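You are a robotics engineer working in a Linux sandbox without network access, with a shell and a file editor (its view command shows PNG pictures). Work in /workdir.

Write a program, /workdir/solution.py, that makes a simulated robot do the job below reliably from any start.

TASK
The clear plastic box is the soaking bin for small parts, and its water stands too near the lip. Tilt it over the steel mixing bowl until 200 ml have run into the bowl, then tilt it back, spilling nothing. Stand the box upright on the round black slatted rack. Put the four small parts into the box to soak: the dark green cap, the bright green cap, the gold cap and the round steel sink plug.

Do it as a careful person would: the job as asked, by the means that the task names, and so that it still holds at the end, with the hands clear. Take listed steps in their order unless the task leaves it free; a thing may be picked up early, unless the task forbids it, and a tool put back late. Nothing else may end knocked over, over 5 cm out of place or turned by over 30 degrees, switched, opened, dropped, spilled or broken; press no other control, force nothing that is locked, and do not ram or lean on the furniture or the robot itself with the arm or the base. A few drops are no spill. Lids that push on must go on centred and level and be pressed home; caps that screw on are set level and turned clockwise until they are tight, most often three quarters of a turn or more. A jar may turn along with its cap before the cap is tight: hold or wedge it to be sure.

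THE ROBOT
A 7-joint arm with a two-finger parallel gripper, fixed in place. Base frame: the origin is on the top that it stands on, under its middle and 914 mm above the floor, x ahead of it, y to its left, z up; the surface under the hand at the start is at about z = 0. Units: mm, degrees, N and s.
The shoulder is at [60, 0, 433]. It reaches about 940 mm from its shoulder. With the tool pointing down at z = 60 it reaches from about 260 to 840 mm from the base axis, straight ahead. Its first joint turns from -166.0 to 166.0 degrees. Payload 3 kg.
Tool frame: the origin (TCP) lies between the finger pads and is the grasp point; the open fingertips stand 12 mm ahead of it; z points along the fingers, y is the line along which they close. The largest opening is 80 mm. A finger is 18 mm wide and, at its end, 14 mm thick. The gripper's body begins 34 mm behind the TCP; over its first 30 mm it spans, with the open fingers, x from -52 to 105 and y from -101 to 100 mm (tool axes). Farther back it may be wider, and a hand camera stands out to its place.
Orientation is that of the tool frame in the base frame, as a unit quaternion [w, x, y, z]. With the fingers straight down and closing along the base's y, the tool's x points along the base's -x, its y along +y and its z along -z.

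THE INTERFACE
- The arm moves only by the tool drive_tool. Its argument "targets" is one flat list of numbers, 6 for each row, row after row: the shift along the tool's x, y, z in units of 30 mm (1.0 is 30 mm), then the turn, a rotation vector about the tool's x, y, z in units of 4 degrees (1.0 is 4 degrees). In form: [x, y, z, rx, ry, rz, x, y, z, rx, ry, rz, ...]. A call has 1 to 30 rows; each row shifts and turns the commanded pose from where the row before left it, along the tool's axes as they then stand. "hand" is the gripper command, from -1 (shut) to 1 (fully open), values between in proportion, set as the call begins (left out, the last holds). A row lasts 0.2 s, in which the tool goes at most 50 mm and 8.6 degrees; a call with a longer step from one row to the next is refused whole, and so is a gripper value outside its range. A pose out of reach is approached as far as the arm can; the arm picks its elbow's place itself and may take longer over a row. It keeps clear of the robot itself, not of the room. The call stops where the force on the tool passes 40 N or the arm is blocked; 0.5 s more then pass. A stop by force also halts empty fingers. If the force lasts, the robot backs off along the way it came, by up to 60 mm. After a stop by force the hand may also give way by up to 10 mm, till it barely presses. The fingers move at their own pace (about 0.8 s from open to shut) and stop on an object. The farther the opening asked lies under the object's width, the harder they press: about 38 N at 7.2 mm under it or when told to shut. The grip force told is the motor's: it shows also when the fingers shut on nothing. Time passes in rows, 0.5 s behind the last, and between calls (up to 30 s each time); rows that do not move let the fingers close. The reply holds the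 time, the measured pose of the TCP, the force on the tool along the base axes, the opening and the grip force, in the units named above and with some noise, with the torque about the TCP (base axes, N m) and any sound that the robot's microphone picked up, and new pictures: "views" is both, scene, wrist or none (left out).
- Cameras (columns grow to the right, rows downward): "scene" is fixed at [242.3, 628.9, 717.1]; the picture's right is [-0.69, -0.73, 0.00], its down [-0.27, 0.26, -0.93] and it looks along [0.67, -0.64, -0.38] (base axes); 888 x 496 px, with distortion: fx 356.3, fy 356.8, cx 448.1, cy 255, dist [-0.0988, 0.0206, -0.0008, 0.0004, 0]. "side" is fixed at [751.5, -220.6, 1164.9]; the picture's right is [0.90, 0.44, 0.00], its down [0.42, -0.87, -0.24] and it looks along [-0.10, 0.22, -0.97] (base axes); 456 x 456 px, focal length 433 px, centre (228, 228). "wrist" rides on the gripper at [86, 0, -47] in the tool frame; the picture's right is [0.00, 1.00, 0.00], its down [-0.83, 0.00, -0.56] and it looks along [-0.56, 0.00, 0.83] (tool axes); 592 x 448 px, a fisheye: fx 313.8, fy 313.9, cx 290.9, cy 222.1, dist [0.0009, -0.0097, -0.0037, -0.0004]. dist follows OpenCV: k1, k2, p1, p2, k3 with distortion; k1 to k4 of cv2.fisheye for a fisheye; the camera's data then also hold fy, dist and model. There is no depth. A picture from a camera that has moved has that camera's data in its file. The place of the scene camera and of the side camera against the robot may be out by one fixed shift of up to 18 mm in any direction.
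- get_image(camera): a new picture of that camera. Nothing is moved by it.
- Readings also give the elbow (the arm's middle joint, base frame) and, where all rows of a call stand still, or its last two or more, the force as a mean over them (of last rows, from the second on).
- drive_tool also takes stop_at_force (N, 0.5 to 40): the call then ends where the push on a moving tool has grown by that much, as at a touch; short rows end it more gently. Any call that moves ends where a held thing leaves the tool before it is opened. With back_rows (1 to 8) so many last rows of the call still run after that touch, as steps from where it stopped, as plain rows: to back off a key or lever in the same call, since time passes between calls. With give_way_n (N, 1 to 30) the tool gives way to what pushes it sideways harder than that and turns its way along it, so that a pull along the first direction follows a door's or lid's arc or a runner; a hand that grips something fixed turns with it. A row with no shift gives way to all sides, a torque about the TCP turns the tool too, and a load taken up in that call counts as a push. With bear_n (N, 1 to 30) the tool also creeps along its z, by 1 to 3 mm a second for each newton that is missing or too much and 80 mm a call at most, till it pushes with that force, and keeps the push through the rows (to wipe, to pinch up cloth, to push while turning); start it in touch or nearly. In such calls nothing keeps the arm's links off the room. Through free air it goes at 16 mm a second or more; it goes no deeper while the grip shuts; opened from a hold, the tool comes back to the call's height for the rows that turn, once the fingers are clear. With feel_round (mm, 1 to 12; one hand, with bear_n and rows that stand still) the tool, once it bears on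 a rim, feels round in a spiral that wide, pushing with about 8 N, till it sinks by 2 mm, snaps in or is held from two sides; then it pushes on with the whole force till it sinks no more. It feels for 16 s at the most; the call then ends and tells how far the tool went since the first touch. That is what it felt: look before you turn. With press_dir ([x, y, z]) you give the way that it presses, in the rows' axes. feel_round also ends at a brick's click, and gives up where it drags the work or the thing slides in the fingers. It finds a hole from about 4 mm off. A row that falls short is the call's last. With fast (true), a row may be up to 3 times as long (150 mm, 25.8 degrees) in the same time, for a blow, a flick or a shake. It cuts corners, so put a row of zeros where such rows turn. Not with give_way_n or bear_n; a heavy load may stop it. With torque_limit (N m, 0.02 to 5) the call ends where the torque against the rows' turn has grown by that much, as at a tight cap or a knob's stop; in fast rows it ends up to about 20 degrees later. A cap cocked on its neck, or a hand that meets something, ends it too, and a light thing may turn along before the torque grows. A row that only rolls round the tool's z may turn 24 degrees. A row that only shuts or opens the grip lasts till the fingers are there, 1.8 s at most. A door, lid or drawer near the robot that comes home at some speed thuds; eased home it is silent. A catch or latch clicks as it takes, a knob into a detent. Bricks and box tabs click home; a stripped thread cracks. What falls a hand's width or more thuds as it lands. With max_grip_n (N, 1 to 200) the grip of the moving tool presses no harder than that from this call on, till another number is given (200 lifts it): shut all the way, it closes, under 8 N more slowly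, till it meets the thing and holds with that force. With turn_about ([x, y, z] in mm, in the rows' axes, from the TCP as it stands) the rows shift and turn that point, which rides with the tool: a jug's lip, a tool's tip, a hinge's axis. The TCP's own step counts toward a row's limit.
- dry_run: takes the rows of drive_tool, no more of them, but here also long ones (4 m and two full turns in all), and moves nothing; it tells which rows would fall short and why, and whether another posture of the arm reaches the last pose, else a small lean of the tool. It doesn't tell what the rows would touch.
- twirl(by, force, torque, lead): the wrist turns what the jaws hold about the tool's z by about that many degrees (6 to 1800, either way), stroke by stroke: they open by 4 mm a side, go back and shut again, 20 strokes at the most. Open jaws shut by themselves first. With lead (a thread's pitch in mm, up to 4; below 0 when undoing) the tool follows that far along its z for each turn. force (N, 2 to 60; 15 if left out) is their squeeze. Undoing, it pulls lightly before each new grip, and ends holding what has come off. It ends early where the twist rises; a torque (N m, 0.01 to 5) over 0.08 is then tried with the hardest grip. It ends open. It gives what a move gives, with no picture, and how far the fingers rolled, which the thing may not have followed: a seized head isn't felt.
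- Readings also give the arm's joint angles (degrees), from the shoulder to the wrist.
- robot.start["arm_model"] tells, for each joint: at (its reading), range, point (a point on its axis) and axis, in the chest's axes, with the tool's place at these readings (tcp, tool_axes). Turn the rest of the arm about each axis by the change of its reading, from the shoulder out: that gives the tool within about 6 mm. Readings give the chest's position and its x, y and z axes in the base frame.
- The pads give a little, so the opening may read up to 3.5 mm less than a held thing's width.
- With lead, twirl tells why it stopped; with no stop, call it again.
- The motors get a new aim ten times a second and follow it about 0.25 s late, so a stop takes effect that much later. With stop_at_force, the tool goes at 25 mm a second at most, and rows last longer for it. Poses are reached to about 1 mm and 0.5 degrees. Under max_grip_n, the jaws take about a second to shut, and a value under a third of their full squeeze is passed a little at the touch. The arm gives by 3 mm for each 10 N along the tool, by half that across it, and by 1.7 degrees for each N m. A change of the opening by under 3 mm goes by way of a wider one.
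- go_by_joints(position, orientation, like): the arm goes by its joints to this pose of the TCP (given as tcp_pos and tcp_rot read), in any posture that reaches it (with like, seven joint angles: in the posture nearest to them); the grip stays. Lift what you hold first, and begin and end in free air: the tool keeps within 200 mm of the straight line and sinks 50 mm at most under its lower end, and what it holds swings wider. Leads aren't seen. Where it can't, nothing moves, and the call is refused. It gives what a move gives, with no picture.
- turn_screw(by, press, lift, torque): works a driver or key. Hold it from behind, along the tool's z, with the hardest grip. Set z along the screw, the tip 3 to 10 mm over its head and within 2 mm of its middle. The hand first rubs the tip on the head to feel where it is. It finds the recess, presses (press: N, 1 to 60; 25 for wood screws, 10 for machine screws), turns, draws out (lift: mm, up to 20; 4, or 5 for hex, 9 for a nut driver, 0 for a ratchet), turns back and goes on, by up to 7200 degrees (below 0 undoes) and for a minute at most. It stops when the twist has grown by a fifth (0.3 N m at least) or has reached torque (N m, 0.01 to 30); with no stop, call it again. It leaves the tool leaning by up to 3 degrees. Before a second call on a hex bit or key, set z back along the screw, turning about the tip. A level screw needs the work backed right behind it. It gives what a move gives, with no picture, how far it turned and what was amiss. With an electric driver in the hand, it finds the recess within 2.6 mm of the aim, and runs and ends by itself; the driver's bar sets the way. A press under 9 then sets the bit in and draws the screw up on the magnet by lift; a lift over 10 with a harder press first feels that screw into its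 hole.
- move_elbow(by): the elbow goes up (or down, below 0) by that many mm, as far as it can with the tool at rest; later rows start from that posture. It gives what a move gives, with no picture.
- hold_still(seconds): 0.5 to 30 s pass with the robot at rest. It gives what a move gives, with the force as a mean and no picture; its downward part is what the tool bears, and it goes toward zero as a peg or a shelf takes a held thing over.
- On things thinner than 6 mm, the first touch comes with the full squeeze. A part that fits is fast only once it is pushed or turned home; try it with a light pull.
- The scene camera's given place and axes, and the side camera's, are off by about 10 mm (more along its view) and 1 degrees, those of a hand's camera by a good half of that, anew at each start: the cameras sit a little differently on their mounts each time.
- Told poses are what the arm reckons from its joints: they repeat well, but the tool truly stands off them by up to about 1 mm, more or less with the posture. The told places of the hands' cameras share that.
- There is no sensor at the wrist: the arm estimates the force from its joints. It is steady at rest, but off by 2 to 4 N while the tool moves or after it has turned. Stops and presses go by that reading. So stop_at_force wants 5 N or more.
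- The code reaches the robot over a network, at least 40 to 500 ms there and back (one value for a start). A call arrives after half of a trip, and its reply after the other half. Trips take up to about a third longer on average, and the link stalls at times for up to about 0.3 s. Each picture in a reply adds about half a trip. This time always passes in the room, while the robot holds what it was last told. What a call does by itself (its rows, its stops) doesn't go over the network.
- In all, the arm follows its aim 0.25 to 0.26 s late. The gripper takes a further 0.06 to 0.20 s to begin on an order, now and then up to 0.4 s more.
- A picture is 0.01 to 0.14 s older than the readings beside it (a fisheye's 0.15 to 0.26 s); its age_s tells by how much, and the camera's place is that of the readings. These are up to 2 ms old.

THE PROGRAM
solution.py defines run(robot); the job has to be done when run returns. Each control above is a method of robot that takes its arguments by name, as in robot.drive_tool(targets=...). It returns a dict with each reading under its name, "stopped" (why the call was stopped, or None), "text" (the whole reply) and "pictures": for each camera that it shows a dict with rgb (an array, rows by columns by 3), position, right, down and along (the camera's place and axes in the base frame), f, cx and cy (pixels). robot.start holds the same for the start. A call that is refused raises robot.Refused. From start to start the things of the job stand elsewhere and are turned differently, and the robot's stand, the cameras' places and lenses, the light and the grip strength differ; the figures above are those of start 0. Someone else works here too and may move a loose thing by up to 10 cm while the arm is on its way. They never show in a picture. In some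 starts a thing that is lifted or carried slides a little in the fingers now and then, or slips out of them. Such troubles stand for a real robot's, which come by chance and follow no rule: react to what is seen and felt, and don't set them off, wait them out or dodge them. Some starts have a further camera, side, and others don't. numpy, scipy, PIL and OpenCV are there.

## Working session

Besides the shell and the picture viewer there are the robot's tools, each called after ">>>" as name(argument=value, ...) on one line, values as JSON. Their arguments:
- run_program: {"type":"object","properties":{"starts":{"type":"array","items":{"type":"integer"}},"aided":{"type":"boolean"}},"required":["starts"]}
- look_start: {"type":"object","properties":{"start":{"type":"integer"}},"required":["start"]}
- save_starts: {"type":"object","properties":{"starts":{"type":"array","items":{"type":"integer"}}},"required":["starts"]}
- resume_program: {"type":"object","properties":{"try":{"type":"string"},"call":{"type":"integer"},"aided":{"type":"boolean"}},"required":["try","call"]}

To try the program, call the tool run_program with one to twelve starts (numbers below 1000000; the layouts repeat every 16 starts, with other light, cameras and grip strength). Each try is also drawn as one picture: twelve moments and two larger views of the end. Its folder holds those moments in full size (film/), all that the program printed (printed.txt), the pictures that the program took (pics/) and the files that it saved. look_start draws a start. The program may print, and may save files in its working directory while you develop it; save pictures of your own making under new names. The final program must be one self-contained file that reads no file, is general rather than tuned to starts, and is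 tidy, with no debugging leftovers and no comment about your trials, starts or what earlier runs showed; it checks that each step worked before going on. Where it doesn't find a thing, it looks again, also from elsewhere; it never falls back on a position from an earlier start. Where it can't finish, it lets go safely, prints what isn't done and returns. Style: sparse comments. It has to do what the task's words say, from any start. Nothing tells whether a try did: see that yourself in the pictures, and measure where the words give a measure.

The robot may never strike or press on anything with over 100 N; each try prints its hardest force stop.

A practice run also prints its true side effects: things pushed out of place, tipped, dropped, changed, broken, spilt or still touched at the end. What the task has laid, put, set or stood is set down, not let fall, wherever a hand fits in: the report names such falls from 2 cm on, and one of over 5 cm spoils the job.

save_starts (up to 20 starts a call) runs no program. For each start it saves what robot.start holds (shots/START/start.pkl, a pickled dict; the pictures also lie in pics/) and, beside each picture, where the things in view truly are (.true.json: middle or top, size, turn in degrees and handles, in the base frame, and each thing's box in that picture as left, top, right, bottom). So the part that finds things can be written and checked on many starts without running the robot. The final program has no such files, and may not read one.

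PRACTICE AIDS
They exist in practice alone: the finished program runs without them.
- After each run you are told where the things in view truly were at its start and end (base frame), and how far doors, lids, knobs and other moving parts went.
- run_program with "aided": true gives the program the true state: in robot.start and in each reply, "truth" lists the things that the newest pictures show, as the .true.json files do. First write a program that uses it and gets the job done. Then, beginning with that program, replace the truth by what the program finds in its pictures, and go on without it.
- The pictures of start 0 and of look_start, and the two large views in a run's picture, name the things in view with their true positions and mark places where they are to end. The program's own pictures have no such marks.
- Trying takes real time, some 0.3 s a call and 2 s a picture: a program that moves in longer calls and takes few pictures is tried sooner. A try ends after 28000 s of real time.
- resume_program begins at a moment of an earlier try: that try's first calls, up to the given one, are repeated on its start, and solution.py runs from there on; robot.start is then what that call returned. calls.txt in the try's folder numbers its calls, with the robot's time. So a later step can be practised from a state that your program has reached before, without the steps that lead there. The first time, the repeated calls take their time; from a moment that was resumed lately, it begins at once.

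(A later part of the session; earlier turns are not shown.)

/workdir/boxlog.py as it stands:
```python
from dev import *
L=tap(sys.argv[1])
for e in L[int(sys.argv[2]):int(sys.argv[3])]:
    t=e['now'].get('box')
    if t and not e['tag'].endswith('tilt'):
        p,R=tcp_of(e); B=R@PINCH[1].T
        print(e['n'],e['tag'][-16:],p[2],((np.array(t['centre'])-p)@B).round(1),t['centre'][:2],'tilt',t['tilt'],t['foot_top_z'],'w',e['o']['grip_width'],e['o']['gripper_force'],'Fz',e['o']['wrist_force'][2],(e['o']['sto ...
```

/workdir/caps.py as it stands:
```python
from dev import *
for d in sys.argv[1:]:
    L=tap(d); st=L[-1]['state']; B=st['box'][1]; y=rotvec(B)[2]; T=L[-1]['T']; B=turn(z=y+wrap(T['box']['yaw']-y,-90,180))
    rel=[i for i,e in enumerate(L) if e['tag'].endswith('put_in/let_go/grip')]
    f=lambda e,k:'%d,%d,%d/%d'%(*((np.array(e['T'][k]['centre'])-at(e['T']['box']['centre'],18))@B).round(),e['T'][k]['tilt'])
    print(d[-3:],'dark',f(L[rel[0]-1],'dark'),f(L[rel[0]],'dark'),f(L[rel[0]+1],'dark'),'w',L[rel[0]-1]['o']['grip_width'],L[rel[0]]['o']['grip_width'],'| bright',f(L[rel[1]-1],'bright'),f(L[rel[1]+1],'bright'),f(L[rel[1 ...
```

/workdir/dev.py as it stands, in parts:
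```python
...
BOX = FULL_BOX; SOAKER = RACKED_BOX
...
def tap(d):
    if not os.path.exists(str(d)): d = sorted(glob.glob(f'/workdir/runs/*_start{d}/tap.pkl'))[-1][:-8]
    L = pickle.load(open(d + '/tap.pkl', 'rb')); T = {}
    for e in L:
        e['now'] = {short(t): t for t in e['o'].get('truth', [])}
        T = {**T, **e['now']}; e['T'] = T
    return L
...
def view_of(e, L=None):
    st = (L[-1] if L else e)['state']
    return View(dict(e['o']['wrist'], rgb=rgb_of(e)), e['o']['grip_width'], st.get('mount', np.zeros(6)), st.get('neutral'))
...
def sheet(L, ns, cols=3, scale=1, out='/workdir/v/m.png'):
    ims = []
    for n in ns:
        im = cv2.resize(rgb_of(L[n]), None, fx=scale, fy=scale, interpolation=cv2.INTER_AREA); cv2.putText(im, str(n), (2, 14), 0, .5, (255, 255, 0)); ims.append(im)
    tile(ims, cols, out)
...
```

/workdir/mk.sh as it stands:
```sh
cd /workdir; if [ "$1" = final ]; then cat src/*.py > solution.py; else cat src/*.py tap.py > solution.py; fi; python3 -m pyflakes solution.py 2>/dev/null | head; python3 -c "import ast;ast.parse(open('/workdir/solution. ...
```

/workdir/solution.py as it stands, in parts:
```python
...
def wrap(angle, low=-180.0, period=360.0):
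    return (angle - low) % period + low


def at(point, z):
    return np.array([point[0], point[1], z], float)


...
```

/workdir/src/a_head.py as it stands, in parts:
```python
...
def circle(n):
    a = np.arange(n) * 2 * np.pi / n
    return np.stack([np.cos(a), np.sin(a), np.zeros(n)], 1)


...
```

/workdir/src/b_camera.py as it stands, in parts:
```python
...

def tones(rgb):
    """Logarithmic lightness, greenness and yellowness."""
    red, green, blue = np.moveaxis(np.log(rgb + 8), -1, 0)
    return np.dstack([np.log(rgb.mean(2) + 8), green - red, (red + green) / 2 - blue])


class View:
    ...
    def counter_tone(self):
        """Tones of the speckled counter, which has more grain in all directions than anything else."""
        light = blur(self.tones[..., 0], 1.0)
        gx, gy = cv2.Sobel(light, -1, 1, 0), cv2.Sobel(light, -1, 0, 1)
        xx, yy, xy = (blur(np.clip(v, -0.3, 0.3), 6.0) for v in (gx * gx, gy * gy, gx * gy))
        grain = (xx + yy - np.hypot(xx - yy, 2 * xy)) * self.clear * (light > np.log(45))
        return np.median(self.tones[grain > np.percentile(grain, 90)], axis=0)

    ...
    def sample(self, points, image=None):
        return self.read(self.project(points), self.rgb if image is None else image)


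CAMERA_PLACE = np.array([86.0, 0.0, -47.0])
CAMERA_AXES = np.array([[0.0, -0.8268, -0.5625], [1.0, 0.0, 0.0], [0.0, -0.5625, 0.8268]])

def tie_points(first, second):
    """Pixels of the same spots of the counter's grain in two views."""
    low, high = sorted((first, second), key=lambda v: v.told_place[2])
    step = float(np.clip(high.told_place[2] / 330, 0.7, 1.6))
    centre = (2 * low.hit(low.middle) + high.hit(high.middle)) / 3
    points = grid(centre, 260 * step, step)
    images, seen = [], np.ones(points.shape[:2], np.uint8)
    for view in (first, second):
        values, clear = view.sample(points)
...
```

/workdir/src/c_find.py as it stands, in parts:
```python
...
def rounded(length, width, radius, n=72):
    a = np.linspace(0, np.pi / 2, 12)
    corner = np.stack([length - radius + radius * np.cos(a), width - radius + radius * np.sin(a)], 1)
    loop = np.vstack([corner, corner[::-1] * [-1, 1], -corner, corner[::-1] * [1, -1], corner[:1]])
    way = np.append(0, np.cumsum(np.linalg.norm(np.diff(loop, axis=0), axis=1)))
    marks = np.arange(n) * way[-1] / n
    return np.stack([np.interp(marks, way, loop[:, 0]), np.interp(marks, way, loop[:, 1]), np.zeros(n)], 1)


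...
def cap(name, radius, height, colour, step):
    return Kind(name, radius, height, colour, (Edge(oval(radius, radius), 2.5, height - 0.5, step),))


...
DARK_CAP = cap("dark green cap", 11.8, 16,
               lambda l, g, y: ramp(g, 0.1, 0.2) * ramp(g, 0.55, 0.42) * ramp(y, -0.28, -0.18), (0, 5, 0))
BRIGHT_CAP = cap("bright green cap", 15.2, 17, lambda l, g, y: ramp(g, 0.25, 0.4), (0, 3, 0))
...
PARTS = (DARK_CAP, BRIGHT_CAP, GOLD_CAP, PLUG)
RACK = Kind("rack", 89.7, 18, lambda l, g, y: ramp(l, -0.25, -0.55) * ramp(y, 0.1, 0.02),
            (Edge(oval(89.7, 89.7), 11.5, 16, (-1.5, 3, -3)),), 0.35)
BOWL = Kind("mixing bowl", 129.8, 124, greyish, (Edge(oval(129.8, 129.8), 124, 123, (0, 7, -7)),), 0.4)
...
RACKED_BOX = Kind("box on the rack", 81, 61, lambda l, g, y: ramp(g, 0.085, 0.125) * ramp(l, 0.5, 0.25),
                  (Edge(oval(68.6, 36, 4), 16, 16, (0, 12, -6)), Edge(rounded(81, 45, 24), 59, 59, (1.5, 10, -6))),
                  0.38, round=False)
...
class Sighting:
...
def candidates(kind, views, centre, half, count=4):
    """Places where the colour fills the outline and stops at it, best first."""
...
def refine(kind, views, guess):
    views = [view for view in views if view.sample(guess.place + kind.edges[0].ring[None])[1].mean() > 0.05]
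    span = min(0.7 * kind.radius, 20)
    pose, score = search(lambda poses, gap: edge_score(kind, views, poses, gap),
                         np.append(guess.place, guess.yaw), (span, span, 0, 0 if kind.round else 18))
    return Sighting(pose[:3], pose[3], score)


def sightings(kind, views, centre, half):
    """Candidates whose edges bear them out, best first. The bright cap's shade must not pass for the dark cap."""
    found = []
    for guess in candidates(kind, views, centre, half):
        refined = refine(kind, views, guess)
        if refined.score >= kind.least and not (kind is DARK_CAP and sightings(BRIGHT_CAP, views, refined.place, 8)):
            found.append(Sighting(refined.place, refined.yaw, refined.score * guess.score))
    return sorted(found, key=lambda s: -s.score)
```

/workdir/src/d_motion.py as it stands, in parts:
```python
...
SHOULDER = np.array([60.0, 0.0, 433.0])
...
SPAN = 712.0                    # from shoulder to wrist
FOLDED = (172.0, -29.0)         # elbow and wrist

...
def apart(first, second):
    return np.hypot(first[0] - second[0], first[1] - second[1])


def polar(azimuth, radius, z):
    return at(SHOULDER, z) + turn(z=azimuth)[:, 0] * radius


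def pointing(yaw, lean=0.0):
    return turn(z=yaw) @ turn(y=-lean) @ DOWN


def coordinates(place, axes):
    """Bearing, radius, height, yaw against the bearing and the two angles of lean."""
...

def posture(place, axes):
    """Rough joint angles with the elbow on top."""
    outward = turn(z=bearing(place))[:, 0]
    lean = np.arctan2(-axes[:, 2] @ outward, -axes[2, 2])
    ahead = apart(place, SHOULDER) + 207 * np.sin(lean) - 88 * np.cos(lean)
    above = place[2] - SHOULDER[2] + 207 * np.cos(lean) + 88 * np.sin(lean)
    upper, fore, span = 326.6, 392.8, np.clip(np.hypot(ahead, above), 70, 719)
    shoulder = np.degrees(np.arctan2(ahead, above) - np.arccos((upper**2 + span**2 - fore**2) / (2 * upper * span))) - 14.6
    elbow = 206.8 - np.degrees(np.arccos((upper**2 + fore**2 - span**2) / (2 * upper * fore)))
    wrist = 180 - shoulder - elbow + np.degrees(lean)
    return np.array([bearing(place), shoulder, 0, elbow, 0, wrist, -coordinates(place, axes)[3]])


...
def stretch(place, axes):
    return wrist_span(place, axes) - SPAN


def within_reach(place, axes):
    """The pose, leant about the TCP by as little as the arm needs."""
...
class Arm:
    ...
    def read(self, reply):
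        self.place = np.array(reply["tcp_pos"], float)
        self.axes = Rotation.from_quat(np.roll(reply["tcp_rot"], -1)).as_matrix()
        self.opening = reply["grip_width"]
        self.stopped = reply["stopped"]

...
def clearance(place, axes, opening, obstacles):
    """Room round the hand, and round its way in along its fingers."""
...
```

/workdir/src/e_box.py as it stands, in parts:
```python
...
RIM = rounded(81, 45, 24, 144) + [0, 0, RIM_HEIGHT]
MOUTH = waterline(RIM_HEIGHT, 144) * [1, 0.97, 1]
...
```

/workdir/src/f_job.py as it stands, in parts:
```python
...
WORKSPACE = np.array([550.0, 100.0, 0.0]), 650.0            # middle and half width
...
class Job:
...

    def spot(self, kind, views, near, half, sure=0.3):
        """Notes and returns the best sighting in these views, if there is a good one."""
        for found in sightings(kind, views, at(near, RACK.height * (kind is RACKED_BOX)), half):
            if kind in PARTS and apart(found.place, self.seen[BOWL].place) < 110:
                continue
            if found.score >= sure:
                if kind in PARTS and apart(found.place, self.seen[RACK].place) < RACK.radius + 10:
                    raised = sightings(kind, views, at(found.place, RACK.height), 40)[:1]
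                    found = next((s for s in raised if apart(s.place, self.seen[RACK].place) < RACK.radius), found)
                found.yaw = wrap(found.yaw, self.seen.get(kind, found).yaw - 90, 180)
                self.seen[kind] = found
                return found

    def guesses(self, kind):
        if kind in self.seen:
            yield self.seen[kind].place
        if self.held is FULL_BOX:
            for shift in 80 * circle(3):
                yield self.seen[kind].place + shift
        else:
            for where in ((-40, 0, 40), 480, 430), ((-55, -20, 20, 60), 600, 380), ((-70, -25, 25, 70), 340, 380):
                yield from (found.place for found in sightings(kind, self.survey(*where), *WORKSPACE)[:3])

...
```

View /workdir/v/m.png

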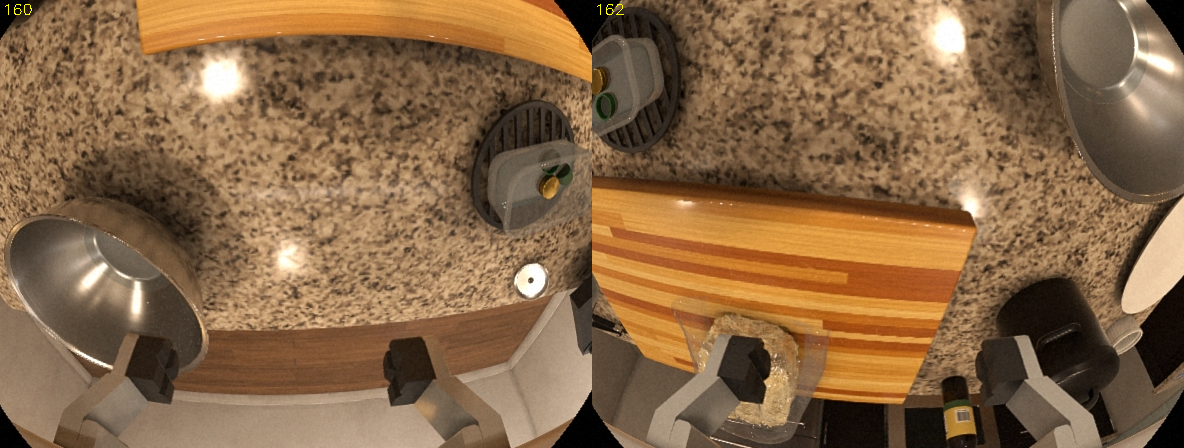

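```bash
cd /workdir; python3 - <<'E'
p='src/f_job.py'; s=open(p).read()
old=s[s.index("    def spot(self, kind"):s.index("    def guesses(self")]
new='''    def within(self, kind, place, margin=0):
        return kind in self.seen and apart(place, self.seen[kind].place) < kind.radius + margin

    def spot(self, kind, views, near, half, sure=0.3):
        """Notes and returns the best sighting in these views, if there is a good one."""
        for found in sightings(kind, views, at(near, RACK.height * (kind is RACKED_BOX)), half):
            if found.score < sure:
                break
            if kind in PARTS:
                if self.within(BOWL, found.place, -20) or apart(found.place, SHOULDER) > FARTHEST:
                    continue
                if self.within(RACK, found.place, 10):
                    raised = sightings(kind, views, at(found.place, RACK.height), 40)
                    found = next((sighting for sighting in raised if self.within(RACK, sighting.place)), found)
            found.yaw = wrap(found.yaw, self.seen.get(kind, found).yaw - 90, 180)
            self.seen[kind] = found
            return found
        return None

'''
s=s.replace(old,new)
open(p,'w').write(s)
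p='src/d_motion.py'; s=open(p).read()
s=s.replace("FOLDED = (172.0","FARTHEST = 880.0                # from shoulder to a thing on the counter\nFOLDED = (172.0")
s=s.replace('''    shoulder = np.degrees(np.arctan2(ahead, above) - np.arccos((upper**2 + span**2 - fore**2) / (2 * upper * span))) - 14.6
    elbow = 206.8 - np.degrees(np.arccos((upper**2 + fore**2 - span**2) / (2 * upper * fore)))
''','''    shoulder = np.degrees(np.arctan2(ahead, above)) - corner(upper, span, fore) - 14.6
    elbow = 206.8 - corner(upper, fore, span)
''')
s=s.replace('''def posture(place, axes):''','''def corner(side, other, opposite):
    return np.degrees(np.arccos((side**2 + other**2 - opposite**2) / (2 * side * other)))


def posture(place, axes):''')
open(p,'w').write(s)
p='src/c_find.py'; s=open(p).read()
s=s.replace("    corner = np.stack([length","    arc = np.stack([length").replace("loop = np.vstack([corner, corner[::-1] * [-1, 1], -corner, corner[::-1] * [1, -1], corner[:1]])","loop = np.vstack([arc, arc[::-1] * [-1, 1], -arc, arc[::-1] * [1, -1], arc[:1]])")
open(p,'w').write(s)
p='src/b_camera.py'; s=open(p).read()
c=s[s.index("CAMERA_PLACE = "):s.index("def tie_points")]
s=s.replace(c,"").replace("def tones(rgb):",c+"def tones(rgb):")
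open(p,'w').write(s)
E
sh mk.sh final; awk 'length>120{print FILENAME": "FNR": "length}' solution.py; python3 - <<'E'
from dev import *
for r in (800,850,880,900):
    p,A=within_reach(polar(0,r,23),pointing(0)); print(r,coordinates(p,A)[5],stretch(p,A))
import ast,re
src=open('/workdir/solution.py').read(); t=ast.parse(src)
names=[n.name for n in ast.walk(t) if isinstance(n,(ast.FunctionDef,ast.ClassDef))]+[x.id for n in t.body if isinstance(n,ast.Assign) for x in n.targets if isinstance(x,ast.Name)]
print([n for n in names if len(re.findall(r'\b'+n+r'\b',src))<2])
E
sh mk.sh
```

```text
800 -10.270597067994332 -0.0008722517936803342
850 -39.99999999999999 6.853922296229143
880 -39.99999999999999 34.071594975105654
900 -39.99999999999999 52.33243224444868
[]
```

```bash
cd /workdir; sed -i 's/FARTHEST = 880.0/FARTHEST = 830.0/' src/d_motion.py; sh mk.sh
```

```text
(no output)
```

>>> run_program(starts=[208,209,210,211,212,213,214,215,217,218,219,220], aided=true)

```text
start 208: the program ran to its end; ended at 391 s after 135 calls; force stops 0; side effects: none; picture: runs/030_start208/film.png
truly, at the start (base frame, mm): food box middle [666.0, -204.0, 30.0], turned 171.0 degrees; steel mixing bowl middle [967.0, -53.0, 63.0], turned -94.0 degrees; trivet middle [360.0, -136.0, 9.0], turned 15.0 degrees; green bottle cap middle [720.0, 0.0, 8.0], turned 180.0 degrees; plug middle [614.0, -22.0, 14.0], turned 32.0 degrees; lid middle [500.0, 10.0, 10.0], turned 180.0 degrees; lid middle [400.0, 20.0, 9.0], turned 180.0 degrees
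truly, at the end (base frame, mm): food box middle [361.0, -136.0, 48.0], turned 170.0 degrees; steel mixing bowl middle [967.0, -53.0, 63.0], turned -94.0 degrees; trivet middle [360.0, -136.0, 9.0], turned 15.0 degrees; green bottle cap middle [315.0, -136.0, 30.0], turned 151.0 degrees; plug middle [389.0, -141.0, 40.0], turned -99.0 degrees; lid middle [345.0, -115.0, 32.0], turned -115.0 degrees; lid middle [347.0, -147.0, 38.0], turned -85.0 degrees; white enamel bowl middle [125.0, -265.0, 39.0], turned 180.0 degrees

start 209: the program ran to its end; ended at 416 s after 147 calls; force stops 0; side effects: none; picture: runs/030_start209/film.png
truly, at the start (base frame, mm): food box middle [488.0, 259.0, 30.0], turned -49.0 degrees; steel mixing bowl middle [735.0, 576.0, 63.0], turned -128.0 degrees; trivet middle [341.0, 119.0, 9.0], turned -145.0 degrees; green bottle cap middle [474.0, 474.0, 8.0], turned -135.0 degrees; plug middle [544.0, 421.0, 14.0], turned -153.0 degrees; lid middle [311.0, 325.0, 10.0], turned -135.0 degrees; lid middle [233.0, 262.0, 9.0], turned -135.0 degrees
truly, at the end (base frame, mm): food box middle [342.0, 119.0, 48.0], turned -143.0 degrees; steel mixing bowl middle [735.0, 576.0, 63.0], turned -129.0 degrees; trivet middle [341.0, 119.0, 9.0], turned -145.0 degrees; green bottle cap middle [306.0, 93.0, 30.0], turned 155.0 degrees; plug middle [365.0, 136.0, 36.0], turned -40.0 degrees; lid middle [316.0, 121.0, 32.0], turned -76.0 degrees; lid middle [336.0, 93.0, 31.0], turned 132.0 degrees; white enamel bowl middle [240.0, -134.0, 39.0], turned -135.0 degrees; butcher block board middle [711.0, -18.0, 19.0], turned -135.0 degrees

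start 210: the program ran to its end; ended at 382 s after 146 calls; force stops 0; side effects: none; picture: runs/030_start210/film.png
truly, at the start (base frame, mm): food box middle [537.0, 324.0, 30.0], turned 20.0 degrees; steel mixing bowl middle [665.0, 643.0, 63.0], turned -14.0 degrees; trivet middle [320.0, 160.0, 9.0], turned 39.0 degrees; green bottle cap middle [509.0, 509.0, 8.0], turned -135.0 degrees; plug middle [304.0, 453.0, 14.0], turned 46.0 degrees; lid middle [346.0, 361.0, 10.0], turned -135.0 degrees; lid middle [269.0, 297.0, 9.0], turned -135.0 degrees; white enamel bowl middle [276.0, -99.0, 39.0], turned -135.0 degrees
truly, at the end (base frame, mm): food box middle [321.0, 158.0, 48.0], turned -149.0 degrees; steel mixing bowl middle [665.0, 643.0, 63.0], turned -14.0 degrees; trivet middle [320.0, 160.0, 9.0], turned 39.0 degrees; green bottle cap middle [364.0, 173.0, 35.0], turned 26.0 degrees; plug middle [302.0, 151.0, 50.0], turned 78.0 degrees; lid middle [348.0, 155.0, 38.0], turned -60.0 degrees; lid middle [328.0, 183.0, 31.0], turned 36.0 degrees; white enamel bowl middle [276.0, -99.0, 39.0], turned -135.0 degrees; lemon middle [127.0, -212.0, 29.0], turned -105.0 degrees

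start 211: the program ran to its end; ended at 368 s after 137 calls; force stops 0; side effects: none; picture: runs/030_start211/film.png
truly, at the start (base frame, mm): food box middle [551.0, 289.0, 30.0], turned 25.0 degrees; steel mixing bowl middle [639.0, 624.0, 63.0], turned 45.0 degrees; trivet middle [347.0, 149.0, 9.0], turned 37.0 degrees; green bottle cap middle [509.0, 509.0, 8.0], turned -135.0 degrees; plug middle [357.0, 466.0, 14.0], turned 78.0 degrees; lid middle [346.0, 361.0, 10.0], turned -135.0 degrees; lid middle [269.0, 297.0, 9.0], turned -135.0 degrees; kataifi pastry strip middle [787.0, -51.0, 126.0]; kataifi pastry strip middle [785.0, -48.0, 114.0]; kataifi pastry strip middle [819.0, -18.0, 128.0]; kataifi pastry strip middle [823.0, -27.0, 117.0]
truly, at the end (base frame, mm): food box middle [347.0, 148.0, 48.0], turned 56.0 degrees; steel mixing bowl middle [639.0, 624.0, 63.0], turned 45.0 degrees; trivet middle [347.0, 149.0, 9.0], turned 37.0 degrees; green bottle cap middle [318.0, 104.0, 30.0], turned -127.0 degrees; plug middle [363.0, 173.0, 36.0], turned 137.0 degrees; lid middle [323.0, 142.0, 32.0], turned -41.0 degrees; lid middle [351.0, 124.0, 31.0], turned -133.0 degrees; white enamel bowl middle [276.0, -99.0, 39.0], turned -135.0 degrees

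start 212: the program ran to its end; ended at 410 s after 147 calls; force stops 0; side effects: none; picture: runs/030_start212/film.png
truly, at the start (base frame, mm): food box middle [607.0, -184.0, 30.0], turned -98.0 degrees; steel mixing bowl middle [878.0, -116.0, 63.0], turned -89.0 degrees; trivet middle [356.0, -157.0, 9.0], turned -89.0 degrees; green bottle cap middle [620.0, 0.0, 8.0], turned 180.0 degrees; plug middle [362.0, 101.0, 14.0], turned -12.0 degrees; lid middle [400.0, 10.0, 10.0], turned 180.0 degrees; lid middle [300.0, 20.0, 9.0], turned 180.0 degrees
truly, at the end (base frame, mm): food box middle [355.0, -158.0, 48.0], turned -177.0 degrees; steel mixing bowl middle [878.0, -116.0, 63.0], turned -89.0 degrees; trivet middle [356.0, -157.0, 9.0], turned -89.0 degrees; green bottle cap middle [311.0, -161.0, 30.0], turned 153.0 degrees; plug middle [384.0, -156.0, 36.0], turned 164.0 degrees; lid middle [335.0, -142.0, 32.0], turned -13.0 degrees; lid middle [336.0, -176.0, 31.0], turned 90.0 degrees; butcher block board middle [440.0, -515.0, 19.0], turned 180.0 degrees; white enamel bowl middle [25.0, -265.0, 39.0], turned 180.0 degrees; kataifi pastry strip middle [420.0, -592.0, 126.0]; kataifi pastry strip middle [421.0, -589.0, 114.0]

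start 213: the program ran to its end; ended at 381 s after 128 calls; force stops 0; side effects: none; picture: runs/030_start213/film.png
truly, at the start (base frame, mm): food box middle [731.0, -173.0, 30.0], turned 92.0 degrees; steel mixing bowl middle [972.0, -28.0, 63.0], turned -30.0 degrees; trivet middle [413.0, -112.0, 9.0], turned 180.0 degrees; green bottle cap middle [770.0, 0.0, 8.0], turned 180.0 degrees; plug middle [514.0, 95.0, 14.0], turned -33.0 degrees; lid middle [550.0, 10.0, 10.0], turned 180.0 degrees; lid middle [450.0, 20.0, 9.0], turned 180.0 degrees
truly, at the end (base frame, mm): food box middle [413.0, -112.0, 48.0], turned -3.0 degrees; steel mixing bowl middle [972.0, -28.0, 63.0], turned -30.0 degrees; trivet middle [413.0, -112.0, 9.0], turned 180.0 degrees; green bottle cap middle [371.0, -112.0, 30.0], turned 175.0 degrees; plug middle [442.0, -114.0, 36.0], turned 12.0 degrees; lid middle [395.0, -95.0, 32.0], turned 10.0 degrees; lid middle [400.0, -129.0, 38.0], turned -80.0 degrees; white enamel bowl middle [175.0, -265.0, 39.0], turned 180.0 degrees

start 214: the program ran to its end; ended at 458 s after 150 calls; force stops 0; side effects: none; picture: runs/030_start214/film.png
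truly, at the start (base frame, mm): food box middle [630.0, -128.0, 30.0], turned -48.0 degrees; steel mixing bowl middle [884.0, -95.0, 63.0], turned -5.0 degrees; trivet middle [310.0, -170.0, 9.0], turned 88.0 degrees; green bottle cap middle [620.0, 0.0, 8.0], turned 180.0 degrees; plug middle [484.0, 77.0, 14.0], turned 27.0 degrees; lid middle [400.0, 10.0, 10.0], turned 180.0 degrees; lid middle [300.0, 20.0, 9.0], turned 180.0 degrees
truly, at the end (base frame, mm): food box middle [311.0, -172.0, 48.0], turned 41.0 degrees; steel mixing bowl middle [884.0, -95.0, 63.0], turned -5.0 degrees; trivet middle [310.0, -170.0, 9.0], turned 88.0 degrees; green bottle cap middle [344.0, -144.0, 30.0], turned -166.0 degrees; plug middle [288.0, -192.0, 36.0], turned 23.0 degrees; lid middle [336.0, -172.0, 32.0], turned -149.0 degrees; lid middle [313.0, -147.0, 31.0], turned 176.0 degrees; white enamel bowl middle [25.0, -265.0, 39.0], turned 180.0 degrees; butcher block board middle [440.0, -515.0, 19.0], turned 180.0 degrees; kataifi pastry strip middle [420.0, -592.0, 126.0]; kataifi pastry strip middle [421.0, -589.0, 114.0]; peeled shrimp middle [41.0, -487.0, 13.0]; peeled shrimp middle [6.0, -468.0, 19.0]

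start 215: the program ran to its end; ended at 389 s after 147 calls; force stops 0; side effects: none; picture: runs/030_start215/film.png
truly, at the start (base frame, mm): food box middle [742.0, -203.0, 30.0], turned -180.0 degrees; steel mixing bowl middle [970.0, -100.0, 63.0], turned 180.0 degrees; trivet middle [266.0, -52.0, 9.0], turned -13.0 degrees; green bottle cap middle [770.0, 0.0, 8.0], turned 180.0 degrees; plug middle [606.0, 91.0, 14.0], turned -80.0 degrees; lid middle [550.0, 10.0, 10.0], turned 180.0 degrees; lid middle [450.0, 20.0, 9.0], turned 180.0 degrees
truly, at the end (base frame, mm): food box middle [282.0, -56.0, 48.0], turned 61.0 degrees; steel mixing bowl middle [970.0, -100.0, 63.0], turned 180.0 degrees; trivet middle [266.0, -52.0, 9.0], turned -13.0 degrees; green bottle cap middle [770.0, 0.0, 8.0], turned 180.0 degrees; plug middle [268.0, -82.0, 39.0], turned 32.0 degrees; lid middle [306.0, -47.0, 32.0], turned 120.0 degrees; lid middle [275.0, -31.0, 31.0], turned 162.0 degrees; white enamel bowl middle [175.0, -265.0, 39.0], turned 180.0 degrees; lemon middle [-10.0, -240.0, 29.0], turned -150.0 degrees; peeled shrimp middle [125.0, -448.0, 13.0]
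Not done: soaking the dark green cap, as the dark green cap was not found.

start 217: the program ran to its end; ended at 401 s after 160 calls; force stops 0; side effects: none; picture: runs/030_start217/film.png
truly, at the start (base frame, mm): food box middle [573.0, -130.0, 30.0], turned -10.0 degrees; steel mixing bowl middle [947.0, 4.0, 63.0], turned 154.0 degrees; trivet middle [266.0, -29.0, 9.0], turned 178.0 degrees; green bottle cap middle [720.0, 0.0, 8.0], turned 180.0 degrees; plug middle [700.0, 96.0, 14.0], turned -171.0 degrees; lid middle [500.0, 10.0, 10.0], turned 180.0 degrees; lid middle [400.0, 20.0, 9.0], turned 180.0 degrees
truly, at the end (base frame, mm): food box middle [281.0, -32.0, 48.0], turned -113.0 degrees; steel mixing bowl middle [947.0, 4.0, 63.0], turned 154.0 degrees; trivet middle [266.0, -29.0, 9.0], turned 178.0 degrees; green bottle cap middle [298.0, 9.0, 30.0], turned -128.0 degrees; plug middle [271.0, -59.0, 39.0], turned -22.0 degrees; lid middle [304.0, -20.0, 32.0], turned 127.0 degrees; lid middle [275.0, -7.0, 31.0], turned 152.0 degrees; white enamel bowl middle [125.0, -265.0, 39.0], turned 180.0 degrees; lemon middle [-60.0, -240.0, 29.0], turned -150.0 degrees

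start 218: the program ran to its end; ended at 402 s after 129 calls; force stops 0; side effects: none; picture: runs/030_start218/film.png
truly, at the start (base frame, mm): food box middle [499.0, 315.0, 30.0], turned -137.0 degrees; steel mixing bowl middle [638.0, 617.0, 63.0], turned -47.0 degrees; trivet middle [308.0, 126.0, 9.0], turned -53.0 degrees; green bottle cap middle [474.0, 474.0, 8.0], turned -135.0 degrees; plug middle [305.0, 444.0, 14.0], turned -121.0 degrees; lid middle [311.0, 325.0, 10.0], turned -135.0 degrees; lid middle [233.0, 262.0, 9.0], turned -135.0 degrees
truly, at the end (base frame, mm): food box middle [307.0, 124.0, 48.0], turned -17.0 degrees; steel mixing bowl middle [638.0, 617.0, 63.0], turned -47.0 degrees; trivet middle [308.0, 126.0, 9.0], turned -53.0 degrees; green bottle cap middle [353.0, 110.0, 30.0], turned 157.0 degrees; plug middle [281.0, 132.0, 40.0], turned -139.0 degrees; lid middle [323.0, 104.0, 40.0], turned -154.0 degrees; lid middle [334.0, 134.0, 31.0], turned 47.0 degrees; white enamel bowl middle [240.0, -134.0, 39.0], turned -135.0 degrees

start 219: the program ran to its end; ended at 357 s after 129 calls; force stops 0; side effects: none; picture: runs/030_start219/film.png
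truly, at the start (base frame, mm): food box middle [609.0, 374.0, 30.0], turned -36.0 degrees; steel mixing bowl middle [702.0, 626.0, 63.0], turned -125.0 degrees; trivet middle [409.0, 193.0, 9.0], turned -29.0 degrees; green bottle cap middle [509.0, 509.0, 8.0], turned -135.0 degrees; plug middle [377.0, 458.0, 14.0], turned -111.0 degrees; lid middle [346.0, 361.0, 10.0], turned -135.0 degrees; lid middle [269.0, 297.0, 9.0], turned -135.0 degrees
truly, at the end (base frame, mm): food box middle [408.0, 193.0, 48.0], turned -121.0 degrees; steel mixing bowl middle [702.0, 626.0, 63.0], turned -125.0 degrees; trivet middle [409.0, 193.0, 9.0], turned -29.0 degrees; green bottle cap middle [385.0, 155.0, 30.0], turned -126.0 degrees; plug middle [423.0, 218.0, 36.0], turned -48.0 degrees; lid middle [384.0, 185.0, 32.0], turned 67.0 degrees; lid middle [414.0, 167.0, 31.0], turned 138.0 degrees; white enamel bowl middle [276.0, -99.0, 39.0], turned -135.0 degrees

start 220: the program ran to its end; ended at 418 s after 134 calls; force stops 0; side effects: none; picture: runs/030_start220/film.png
truly, at the start (base frame, mm): food box middle [503.0, 331.0, 30.0], turned 122.0 degrees; steel mixing bowl middle [692.0, 621.0, 63.0], turned -71.0 degrees; trivet middle [327.0, 144.0, 9.0], turned 63.0 degrees; green bottle cap middle [509.0, 509.0, 8.0], turned -135.0 degrees; plug middle [410.0, 513.0, 14.0], turned -153.0 degrees; lid middle [346.0, 361.0, 10.0], turned -135.0 degrees; lid middle [269.0, 297.0, 9.0], turned -135.0 degrees
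truly, at the end (base frame, mm): food box middle [330.0, 144.0, 48.0], turned -151.0 degrees; steel mixing bowl middle [692.0, 621.0, 63.0], turned -71.0 degrees; trivet middle [327.0, 144.0, 9.0], turned 63.0 degrees; green bottle cap middle [369.0, 165.0, 30.0], turned -141.0 degrees; plug middle [303.0, 129.0, 39.0], turned -125.0 degrees; lid middle [355.0, 139.0, 32.0], turned -96.0 degrees; lid middle [338.0, 168.0, 31.0], turned 34.0 degrees; white enamel bowl middle [276.0, -99.0, 39.0], turned -135.0 degrees; lemon middle [127.0, -212.0, 29.0], turned -105.0 degrees
```

```bash
cd /workdir; python3 ana.py q runs/030_* | grep -v "put_in/feel/go STOP z=[456]" | cut -c1-190; python3 - <<'E'
from dev import *
L=tap(215)
ns=[e['n'] for e in L if 'wrist' in e['o'] and e['tag'].startswith('soak')][:30]
for n in ns[:4]:
    v=view_of(L[n],L); c=np.array([770.,0,0])
    print(n,L[n]['tag'],L[n]['o']['tcp_pos'],[(s.place.round(),round(s.score,2)) for s in candidates(DARK_CAP,[v],c,40)],round(refine(DARK_CAP,[v],Sighting(c)).score,2),[(s.place.round(),round(s.score,2)) for s in sightings(BRIGHT_CAP,[v],c,8)], v.sample(c+[0,0,16]+circle(12)[None]*6,v.soft)[0][0].mean(0),L[n]['state']['seen'].get('dark green cap'))
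print(L[-1]['state']['neutral'])
E
```

```text
== s/030_start208 calls 136
  z [56, 40, 40, 33] box-rack [1. 0.] err [-1. -1.  0.] 1 [([-45, -8, 12], 0), ([-12, -13, 20], 90), ([-19, 18, 14], 0), ([28, 0, 22], 0)]
== s/030_start209 calls 148
  125 soak/pick/move/go STOP z=166 9: the held thing left the too
  z [56, 32, 39, 30] box-rack [1. 0.] err [-1. -1.  0.] 0 [([-44, 1, 12], 0), ([-20, -17, 13], 0), ([-20, 17, 14], 0), ([29, 0, 18], 0)]
== s/030_start210 calls 147
  140 soak/put_in/feel/go STOP z=77 12: the force on the tool chan
  z [55, 30, 48, 60] box-rack [ 1. -2.] err [ 1. -1.  0.] 1 [([-45, 9, 17], 90), ([-19, -18, 13], 0), ([-22, 16, 20], 90), ([20, -4, 32], 29)]
== s/030_start211 calls 138
  z [55, 32, 40, 30] box-rack [ 0. -1.] err [-2.  0.  0.] 1 [([-53, -1, 12], 0), ([-18, -17, 13], 0), ([-18, 17, 14], 0), ([30, 1, 18], 0)]
== s/030_start212 calls 148
  118 in/meet/travel/swing STOP z=175 left the tool; the commanded p; heard: thud; plug moved [361, 101, 163]->[395, -10, 14] tilt 0
  z [56, 32, 40, 30] box-rack [-1. -1.] err [-1.  1.  0.] -1 [([-44, -1, 12], 0), ([-20, -17, 13], 0), ([-19, 17, 14], 0), ([29, 0, 18], 0)]
== s/030_start213 calls 129
  122 soak/put_in/feel/go bright moved [394, -128, 38]->[400, -129, 38] tilt 89
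  z [55, 40, 40, 30] box-rack [0. 0.] err [-1.  1.  0.] 0 [([-42, -2, 12], 0), ([-12, -18, 20], 89), ([-19, 16, 14], 0), ([29, 0, 18], 0)]
== s/030_start214 calls 151
  118 soak/pick/move/go STOP z=155 9: the held thing left the too; plug moved [484, 77, 14]->[486, 75, 14] tilt 0
  125 ick/close_in/feel/go plug moved [486, 75, 14]->[422, 28, 14] tilt 0
  z [56, 33, 40, 29] box-rack [ 1. -2.] err [2. 1. 0.] -1 [([-43, 1, 12], 0), ([-18, -18, 13], 0), ([-19, 16, 14], 0), ([30, 0, 18], 0)]
== s/030_start215 calls 148
  z [41, 40, 37] box-rack [16. -4.] err [-1.  0.  0.] -1 [([-286, 400, -10], 0), ([-18, -18, 13], 0), ([-20, 17, 14], 0), ([30, 0, 21], 7)]
== s/030_start217 calls 161
  z [58, 43, 44, 38] box-rack [15. -3.] err [-1.  0.  0.] -1 [([-44, 0, 12], 0), ([-21, -15, 13], 0), ([-20, 16, 14], 0), ([29, 1, 21], 5)]
== s/030_start218 calls 130
  43 stand_box/feel/go STOP z=67 18: the force on the tool chan
  z [57, 41, 43, 31] box-rack [-1. -2.] err [ 1. -1.  0.] 1 [([-48, 0, 12], 0), ([-23, -17, 13], 0), ([-21, 14, 22], 38), ([27, 0, 22], 0)]
== s/030_start219 calls 130
  z [56, 32, 41, 30] box-rack [-1.  0.] err [-1. -1.  0.] 0 [([-44, 0, 12], 0), ([-19, -19, 13], 0), ([-19, 16, 14], 0), ([29, 0, 18], 0)]
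== s/030_start220 calls 135
  z [57, 32, 41, 30] box-rack [3. 0.] err [-0. -1.  0.] -1 [([-44, 1, 12], 0), ([-19, -17, 13], 0), ([-19, 16, 14], 0), ([31, 0, 21], 0)]
52 soak/find/look_at [134.6, -382.0, 260.1] [] 0.0 [] [0.19 0.01 0.  ] (array([ 140.72, -411.53,    0.  ]), np.float64(0.0), np.float64(0.030103899751199314))
54 soak/find/look_at [134.9, -381.8, 259.7] [] 0.0 [] [-0.34  0.18 -0.01] (array([ 140.72, -411.53,    0.  ]), np.float64(0.0), np.float64(0.030103899751199314))
56 soak/find/guesses/survey [427.5, -308.2, 430.0] [(array([772.,   0.,   0.]), np.float32(0.78))] 0.69 [(array([771.,  -2.,   0.]), np.float64(0.05))] [-0.33  0.32 -0.05] (array([ 140.72, -411.53,    0.  ]), np.float64(0.0), np.float64(0.030103899751199314))
58 soak/find/guesses/survey [540.3, 0.0, 430.1] [(array([772.,  -2.,   0.]), np.float32(0.81))] 0.69 [] [-0.35  0.28 -0.08] (array([ 140.72, -411.53,    0.  ]), np.float64(0.0), np.float64(0.030103899751199314))
[ 4.86 -0.18  0.35]
```

```bash
cd /workdir; python3 caps.py runs/030_start210 runs/030_start218; python3 - <<'E'
from dev import *
import itertools as it
for s in (210,217,211,208,220):
    L=tap(s); print(s,[ (e['n'],e['tag'].replace('soak/','').replace('/look_at','').replace('close_in/','')) for e in L[49:] if 'wrist' in e['o'] and not e['tag'].endswith('confirm')])
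E
cat > green.py <<'E'
from dev import *
def raw(K,views,c):
    out=[0]
    for g in candidates(K,views,c,10):
        r=refine(K,views,g)
        if r.score>=K.least: out.append(r.score*g.score)
    return max(out)
rows=[]
for d in sorted(glob.glob('runs/0[123]*/tap.pkl')):
    if d[5:8] not in ('012','019','022','025','030'): continue
    L=tap(d[:-8])
    sv=[view_of(e,L) for e in L[:8] if 'wrist' in e['o']]
    es=[e for e in L if 'wrist' in e['o'] and e['tag']=='soak/find/look_at'][:2]
    for k in ('dark','bright'):
        if k not in L[7]['T']: continue
        c=at(L[7]['T'][k]['centre'],0)
        rows.append((k,'survey',d[-11:-8],raw(DARK_CAP,sv,c),raw(BRIGHT_CAP,sv,c)))
        for e in es:
            t=e['now'].get(k)
            if t and t['foot_top_z'][0]<1 and apart(c,e['o']['tcp_pos'])<80:
                v=[view_of(e,L)]; rows.append((k,'near',d[-11:-8],raw(DARK_CAP,v,c),raw(BRIGHT_CAP,v,c)))
for k in ('dark','bright'):
  for w in ('survey','near'):
    a=np.array([r[3:] for r in rows if r[:2]==(k,w)]); q=a[:,1]/np.maximum(a[:,0],1e-3)
    print(k,w,len(a),'dark',np.percentile(a[:,0],[0,5,50,100]),'bright',np.percentile(a[:,1],[0,5,50,100]),'ratio',np.sort(q)[-3:] if k=='dark' else np.sort(q)[:3])
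E
python3 green.py
```

```text
210 dark -43,1,44/10 -41,9,17/90 -41,9,17/90 w 24.0 29.0 | bright -18,-17,17/0 -18,-17,13/0 -41,9,17/90 | gold -19,17,37/1 -6,15,20/90
218 dark -45,1,45/0 -46,1,12/0 -46,1,12/0 w 24.0 28.9 | bright -20,-18,29/10 -23,-14,13/0 -46,1,12/0 | gold -20,17,32/1 -20,15,22/38
210 [(51, 'find/guesses/survey'), (53, 'find/guesses/survey'), (55, 'find/guesses/survey'), (57, 'find'), (59, 'find'), (61, 'find/guesses/survey'), (63, 'find/guesses/survey'), (65, 'find/guesses/survey'), (67, 'find/guesses/survey'), (69, 'find'), (87, 'soak'), (89, 'find'), (106, 'soak'), (108, 'find'), (125, 'soak'), (127, 'find'), (144, 'soak')]
217 [(66, 'pour'), (68, 'stand_box/find'), (82, 'find'), (100, 'soak'), (102, 'find'), (120, 'soak'), (122, 'find'), (139, 'soak'), (141, 'find'), (158, 'soak')]
211 [(51, 'find/guesses/survey'), (53, 'find/guesses/survey'), (55, 'find/guesses/survey'), (57, 'find'), (75, 'soak'), (77, 'find'), (95, 'soak'), (97, 'find'), (114, 'soak'), (116, 'find'), (118, 'find'), (135, 'soak')]
208 [(51, 'find/guesses/survey'), (53, 'find/guesses/survey'), (55, 'find/guesses/survey'), (57, 'find'), (75, 'soak'), (77, 'find'), (94, 'soak'), (96, 'find'), (113, 'soak'), (115, 'find'), (133, 'soak')]
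220 [(51, 'find/guesses/survey'), (53, 'find/guesses/survey'), (55, 'find/guesses/survey'), (57, 'find'), (75, 'soak'), (77, 'find'), (94, 'soak'), (96, 'find'), (113, 'soak'), (115, 'find'), (132, 'soak')]
dark survey 44 dark [0.34 0.41 0.55 0.62] bright [0.   0.   0.   0.07] ratio [0.09 0.1  0.11]
dark near 31 dark [0.28 0.34 0.43 0.71] bright [0.   0.   0.   0.05] ratio [0.   0.   0.07]
bright survey 44 dark [0.   0.   0.14 0.32] bright [0.52 0.56 0.66 0.71] ratio [1.66 1.87 1.97]
bright near 22 dark [0.16 0.24 0.29 0.34] bright [0.23 0.29 0.42 0.64] ratio [0.79 0.93 0.95]
```

```bash
cd /workdir; python3 - <<'E'
p='src/c_find.py'; s=open(p).read()
old=s[s.index("def sightings(kind"):]
new='''def sightings(kind, views, centre, half):
    """Candidates whose edges bear them out, best first."""
    found = []
    for guess in candidates(kind, views, centre, half):
        refined = refine(kind, views, guess)
        score = refined.score * guess.score
        # The shaded side of the bright cap looks like the dark cap.
        rivals = sightings(BRIGHT_CAP, views, refined.place, 8) if kind is DARK_CAP else []
        if refined.score >= kind.least and all(rival.score < 0.4 * score for rival in rivals):
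            found.append(Sighting(refined.place, refined.yaw, score))
    return sorted(found, key=lambda s: -s.score)
'''
open(p,'w').write(s.replace(old,new))
E
python3 - <<'E'
from dev import *
rim=np.vstack([RIM,MOUTH])+[0,0,2]
def cl(x,y,z,w): return clearance(np.array([x,y,z],float),pointing(90),w+12,rim)
for w,y,xs in ((24,0,(-24,-26,-27,-28)),(31,17.5,(-17,-18,-19,-20)),(32,17.5,(-17,-18,-19,-20)),(20,0,(28,29,29.5,30))):
    print(w,[(x,round(cl(x,y,31,w),1)) for x in xs])
L=tap(217)
for e in L[14:66]:
    t=e['now'].get('box')
    if e['o']['stopped'] or 'grip' in e['tag'] or 'find' in e['tag'] and 'wrist' in e['o']: print(e['n'],e['tag'][-25:],e['o']['tcp_pos'],e['o']['grip_width'],(e['o']['stopped'] or '')[15:45],t and (t['centre'],t['tilt']))
E
python3 boxlog.py 218 42 49
```

```text
24 [(-24, np.float64(4.0)), (-26, np.float64(3.8)), (-27, np.float64(2.9)), (-28, np.float64(1.9))]
31 [(-17, np.float64(2.8)), (-18, np.float64(2.8)), (-19, np.float64(2.2)), (-20, np.float64(1.2))]
32 [(-17, np.float64(2.8)), (-18, np.float64(2.7)), (-19, np.float64(1.7)), (-20, np.float64(1.0))]
20 [(28, np.float64(3.8)), (29, np.float64(2.9)), (29.5, np.float64(2.4)), (30, np.float64(1.9))]
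14 rings/find/guesses/survey [427.4, -308.9, 430.1] 80.0  ([573.0, -130.0, 30.0], 0)
16 rings/find/guesses/survey [540.0, -0.3, 429.7] 80.0  ([573.0, -130.0, 30.0], 0)
18 rings/find/guesses/survey [427.3, 307.9, 429.9] 80.0  ([573.0, -130.0, 30.0], 0)
20 rings/find/guesses/survey [360.0, 519.8, 380.2] 80.0  ([573.0, -130.0, 30.0], 0)
22 rings/find/guesses/survey [623.9, 204.6, 379.9] 80.0  ([573.0, -130.0, 30.0], 0)
24 rings/find/guesses/survey [624.0, -205.5, 380.2] 80.0  ([573.0, -130.0, 30.0], 0)
26 rings/find/guesses/survey [403.8, -491.9, 379.8] 80.0  ([573.0, -130.0, 30.0], 0)
28 get_bearings/find/look_at [691.8, -301.5, 260.1] 80.0  ([573.0, -130.0, 30.0], 0)
30 get_bearings/find/look_at [691.4, -301.6, 259.8] 80.0  ([573.0, -130.0, 30.0], 0)
32 rings/find/guesses/survey [176.5, -319.6, 379.8] 80.0  ([573.0, -130.0, 30.0], 0)
34 rings/find/guesses/survey [368.0, -143.9, 379.7] 80.0  ([573.0, -130.0, 30.0], 0)
36 rings/find/guesses/survey [368.2, 143.9, 379.8] 80.0  ([573.0, -130.0, 30.0], 0)
38 rings/find/guesses/survey [176.4, 319.7, 379.7] 80.0  ([573.0, -130.0, 30.0], 0)
40 get_bearings/find/look_at [386.3, -47.1, 259.8] 80.0  ([573.0, -130.0, 30.0], 0)
42 get_bearings/find/look_at [544.2, -123.9, 260.4] 80.0  ([573.0, -130.0, 30.0], 0)
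53 bring_box/take_box/grip [579.5, -90.3, 46.6] 2.9  ([573.0, -129.0, 30.0], 0)
42 tand_box/feel/go 78.5 [ -0.2 -38.1 -16.2] [306.0, 124.0] tilt 6 [21.0, 99.0] w 2.9 37.3 Fz -1.5 
43 tand_box/feel/go 66.6 [ -1.2 -38.6 -16. ] [309.0, 125.0] tilt 1 [17.0, 82.0] w 2.9 37.6 Fz -1.1 stopped in row 18: t
44 release_box/grip 66.3 [ -0.9 -38.5 -17.6] [308.0, 125.0] tilt 0 [18.0, 79.0] w 7.6 0.0 Fz -0.7 
45 ease_box/feel/go 59.8 [ -0.7 -38.8 -11.1] [308.0, 125.0] tilt 0 [18.0, 79.0] w 7.6 0.0 Fz 1.4 
46 _box/let_go/grip 59.9 [ -0.7 -38.8 -11.2] [308.0, 125.0] tilt 0 [18.0, 79.0] w 26.7 0.1 Fz 1.3 
47 x/let_go/move/go 110.0 [-11.  -46.2 -55.5] [308.0, 125.0] tilt 0 [18.0, 79.0] w 26.7 0.1 Fz -1.9 
48 x/let_go/rise/go 174.9 [ -31.3  -62.5 -112.5] [308.0, 125.0] tilt 0 [18.0, 79.0] w 26.7 0.1 Fz -1.7 
```

```bash
cd /workdir; python3 - <<'E'
from dev import *
L=tap(217); c=np.array([573.,-130,0])
ns=[e['n'] for e in L[:43] if 'wrist' in e['o']]
V={n:view_of(L[n],L) for n in ns}
print(L[-1]['state']['neutral'],[V[n].counter_tone().round(2) for n in (2,4,6)], L[13]['state']['mount'],L[-1]['state']['mount'])
for grp in ([0,2,4,6],[14,16,18],[20,22,24,26],[32,34,36,38],[40],[42]):
    vs=[V[n] for n in grp]
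    print(grp,[(s.place[:2].round(),s.yaw,round(float(s.score),2),round(refine(BOX,vs,s).score,2)) for s in candidates(BOX,vs,*WORKSPACE)],'true',round(refine(BOX,vs,Sighting(c,-10)).score,2),[round(float(s.score),2) for s in candidates(BOX,vs,c,20)])
sheet(L,[4,42],2)
E
```

```text
[ 4.72 -0.24  0.41] [array([nan, nan, nan], dtype=float32), array([nan, nan, nan], dtype=float32), array([nan, nan, nan], dtype=float32)] [ 0.4   5.91  8.62 -0.57 -0.15  0.18] [ 2.26  4.68  9.13 -0.61 -0.09 -0.02]
[0, 2, 4, 6] [(array([ 574., -128.]), 170, 0.74, np.float64(0.7)), (array([  88., -429.]), 170, 0.34, np.float64(0.31)), (array([ 151., -542.]), 80, 0.34, np.float64(0.38)), (array([1081.,  -48.]), 80, 0.26, np.float64(0.14))] true 0.7 [0.74]
[14, 16, 18] [(array([ 574., -128.]), 170, 0.73, np.float64(0.67)), (array([ 151., -542.]), 80, 0.35, np.float64(0.39)), (array([  88., -429.]), 170, 0.32, np.float64(0.3)), (array([1068.,  -44.]), 50, 0.26, np.float64(0.21))] true 0.67 [0.73]
[20, 22, 24, 26] [(array([ 574., -132.]), 170, 0.73, np.float64(0.7)), (array([1085., -132.]), 150, 0.5, np.float64(0.37)), (array([968.,  19.]), 20, 0.38, np.float64(0.42)), (array([ 147., -454.]), 140, 0.34, np.float64(0.35))] true 0.7 [0.73]
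[32, 34, 36, 38] [(array([ 570., -128.]), 170, 0.67, np.float64(0.7)), (array([  25., -450.]), 30, 0.32, np.float64(0.3)), (array([ 126., -437.]), 150, 0.32, np.float64(0.26)), (array([ 172., -505.]), 100, 0.3, np.float64(0.34))] true 0.7 [0.67]
[40] [(array([-13.,  19.]), 80, 0.24, np.float64(0.25))] true 0.0 []
[42] [(array([ 570., -128.]), 170, 0.7, np.float64(0.86))] true 0.86 [0.69]
numpy/_core/fromnumeric.py:3860: RuntimeWarning: Mean of empty slice.
  return _methods._mean(a, axis=axis, dtype=dtype,
numpy/_core/_methods.py:136: RuntimeWarning: invalid value encountered in divide
  ret = um.true_divide(
```

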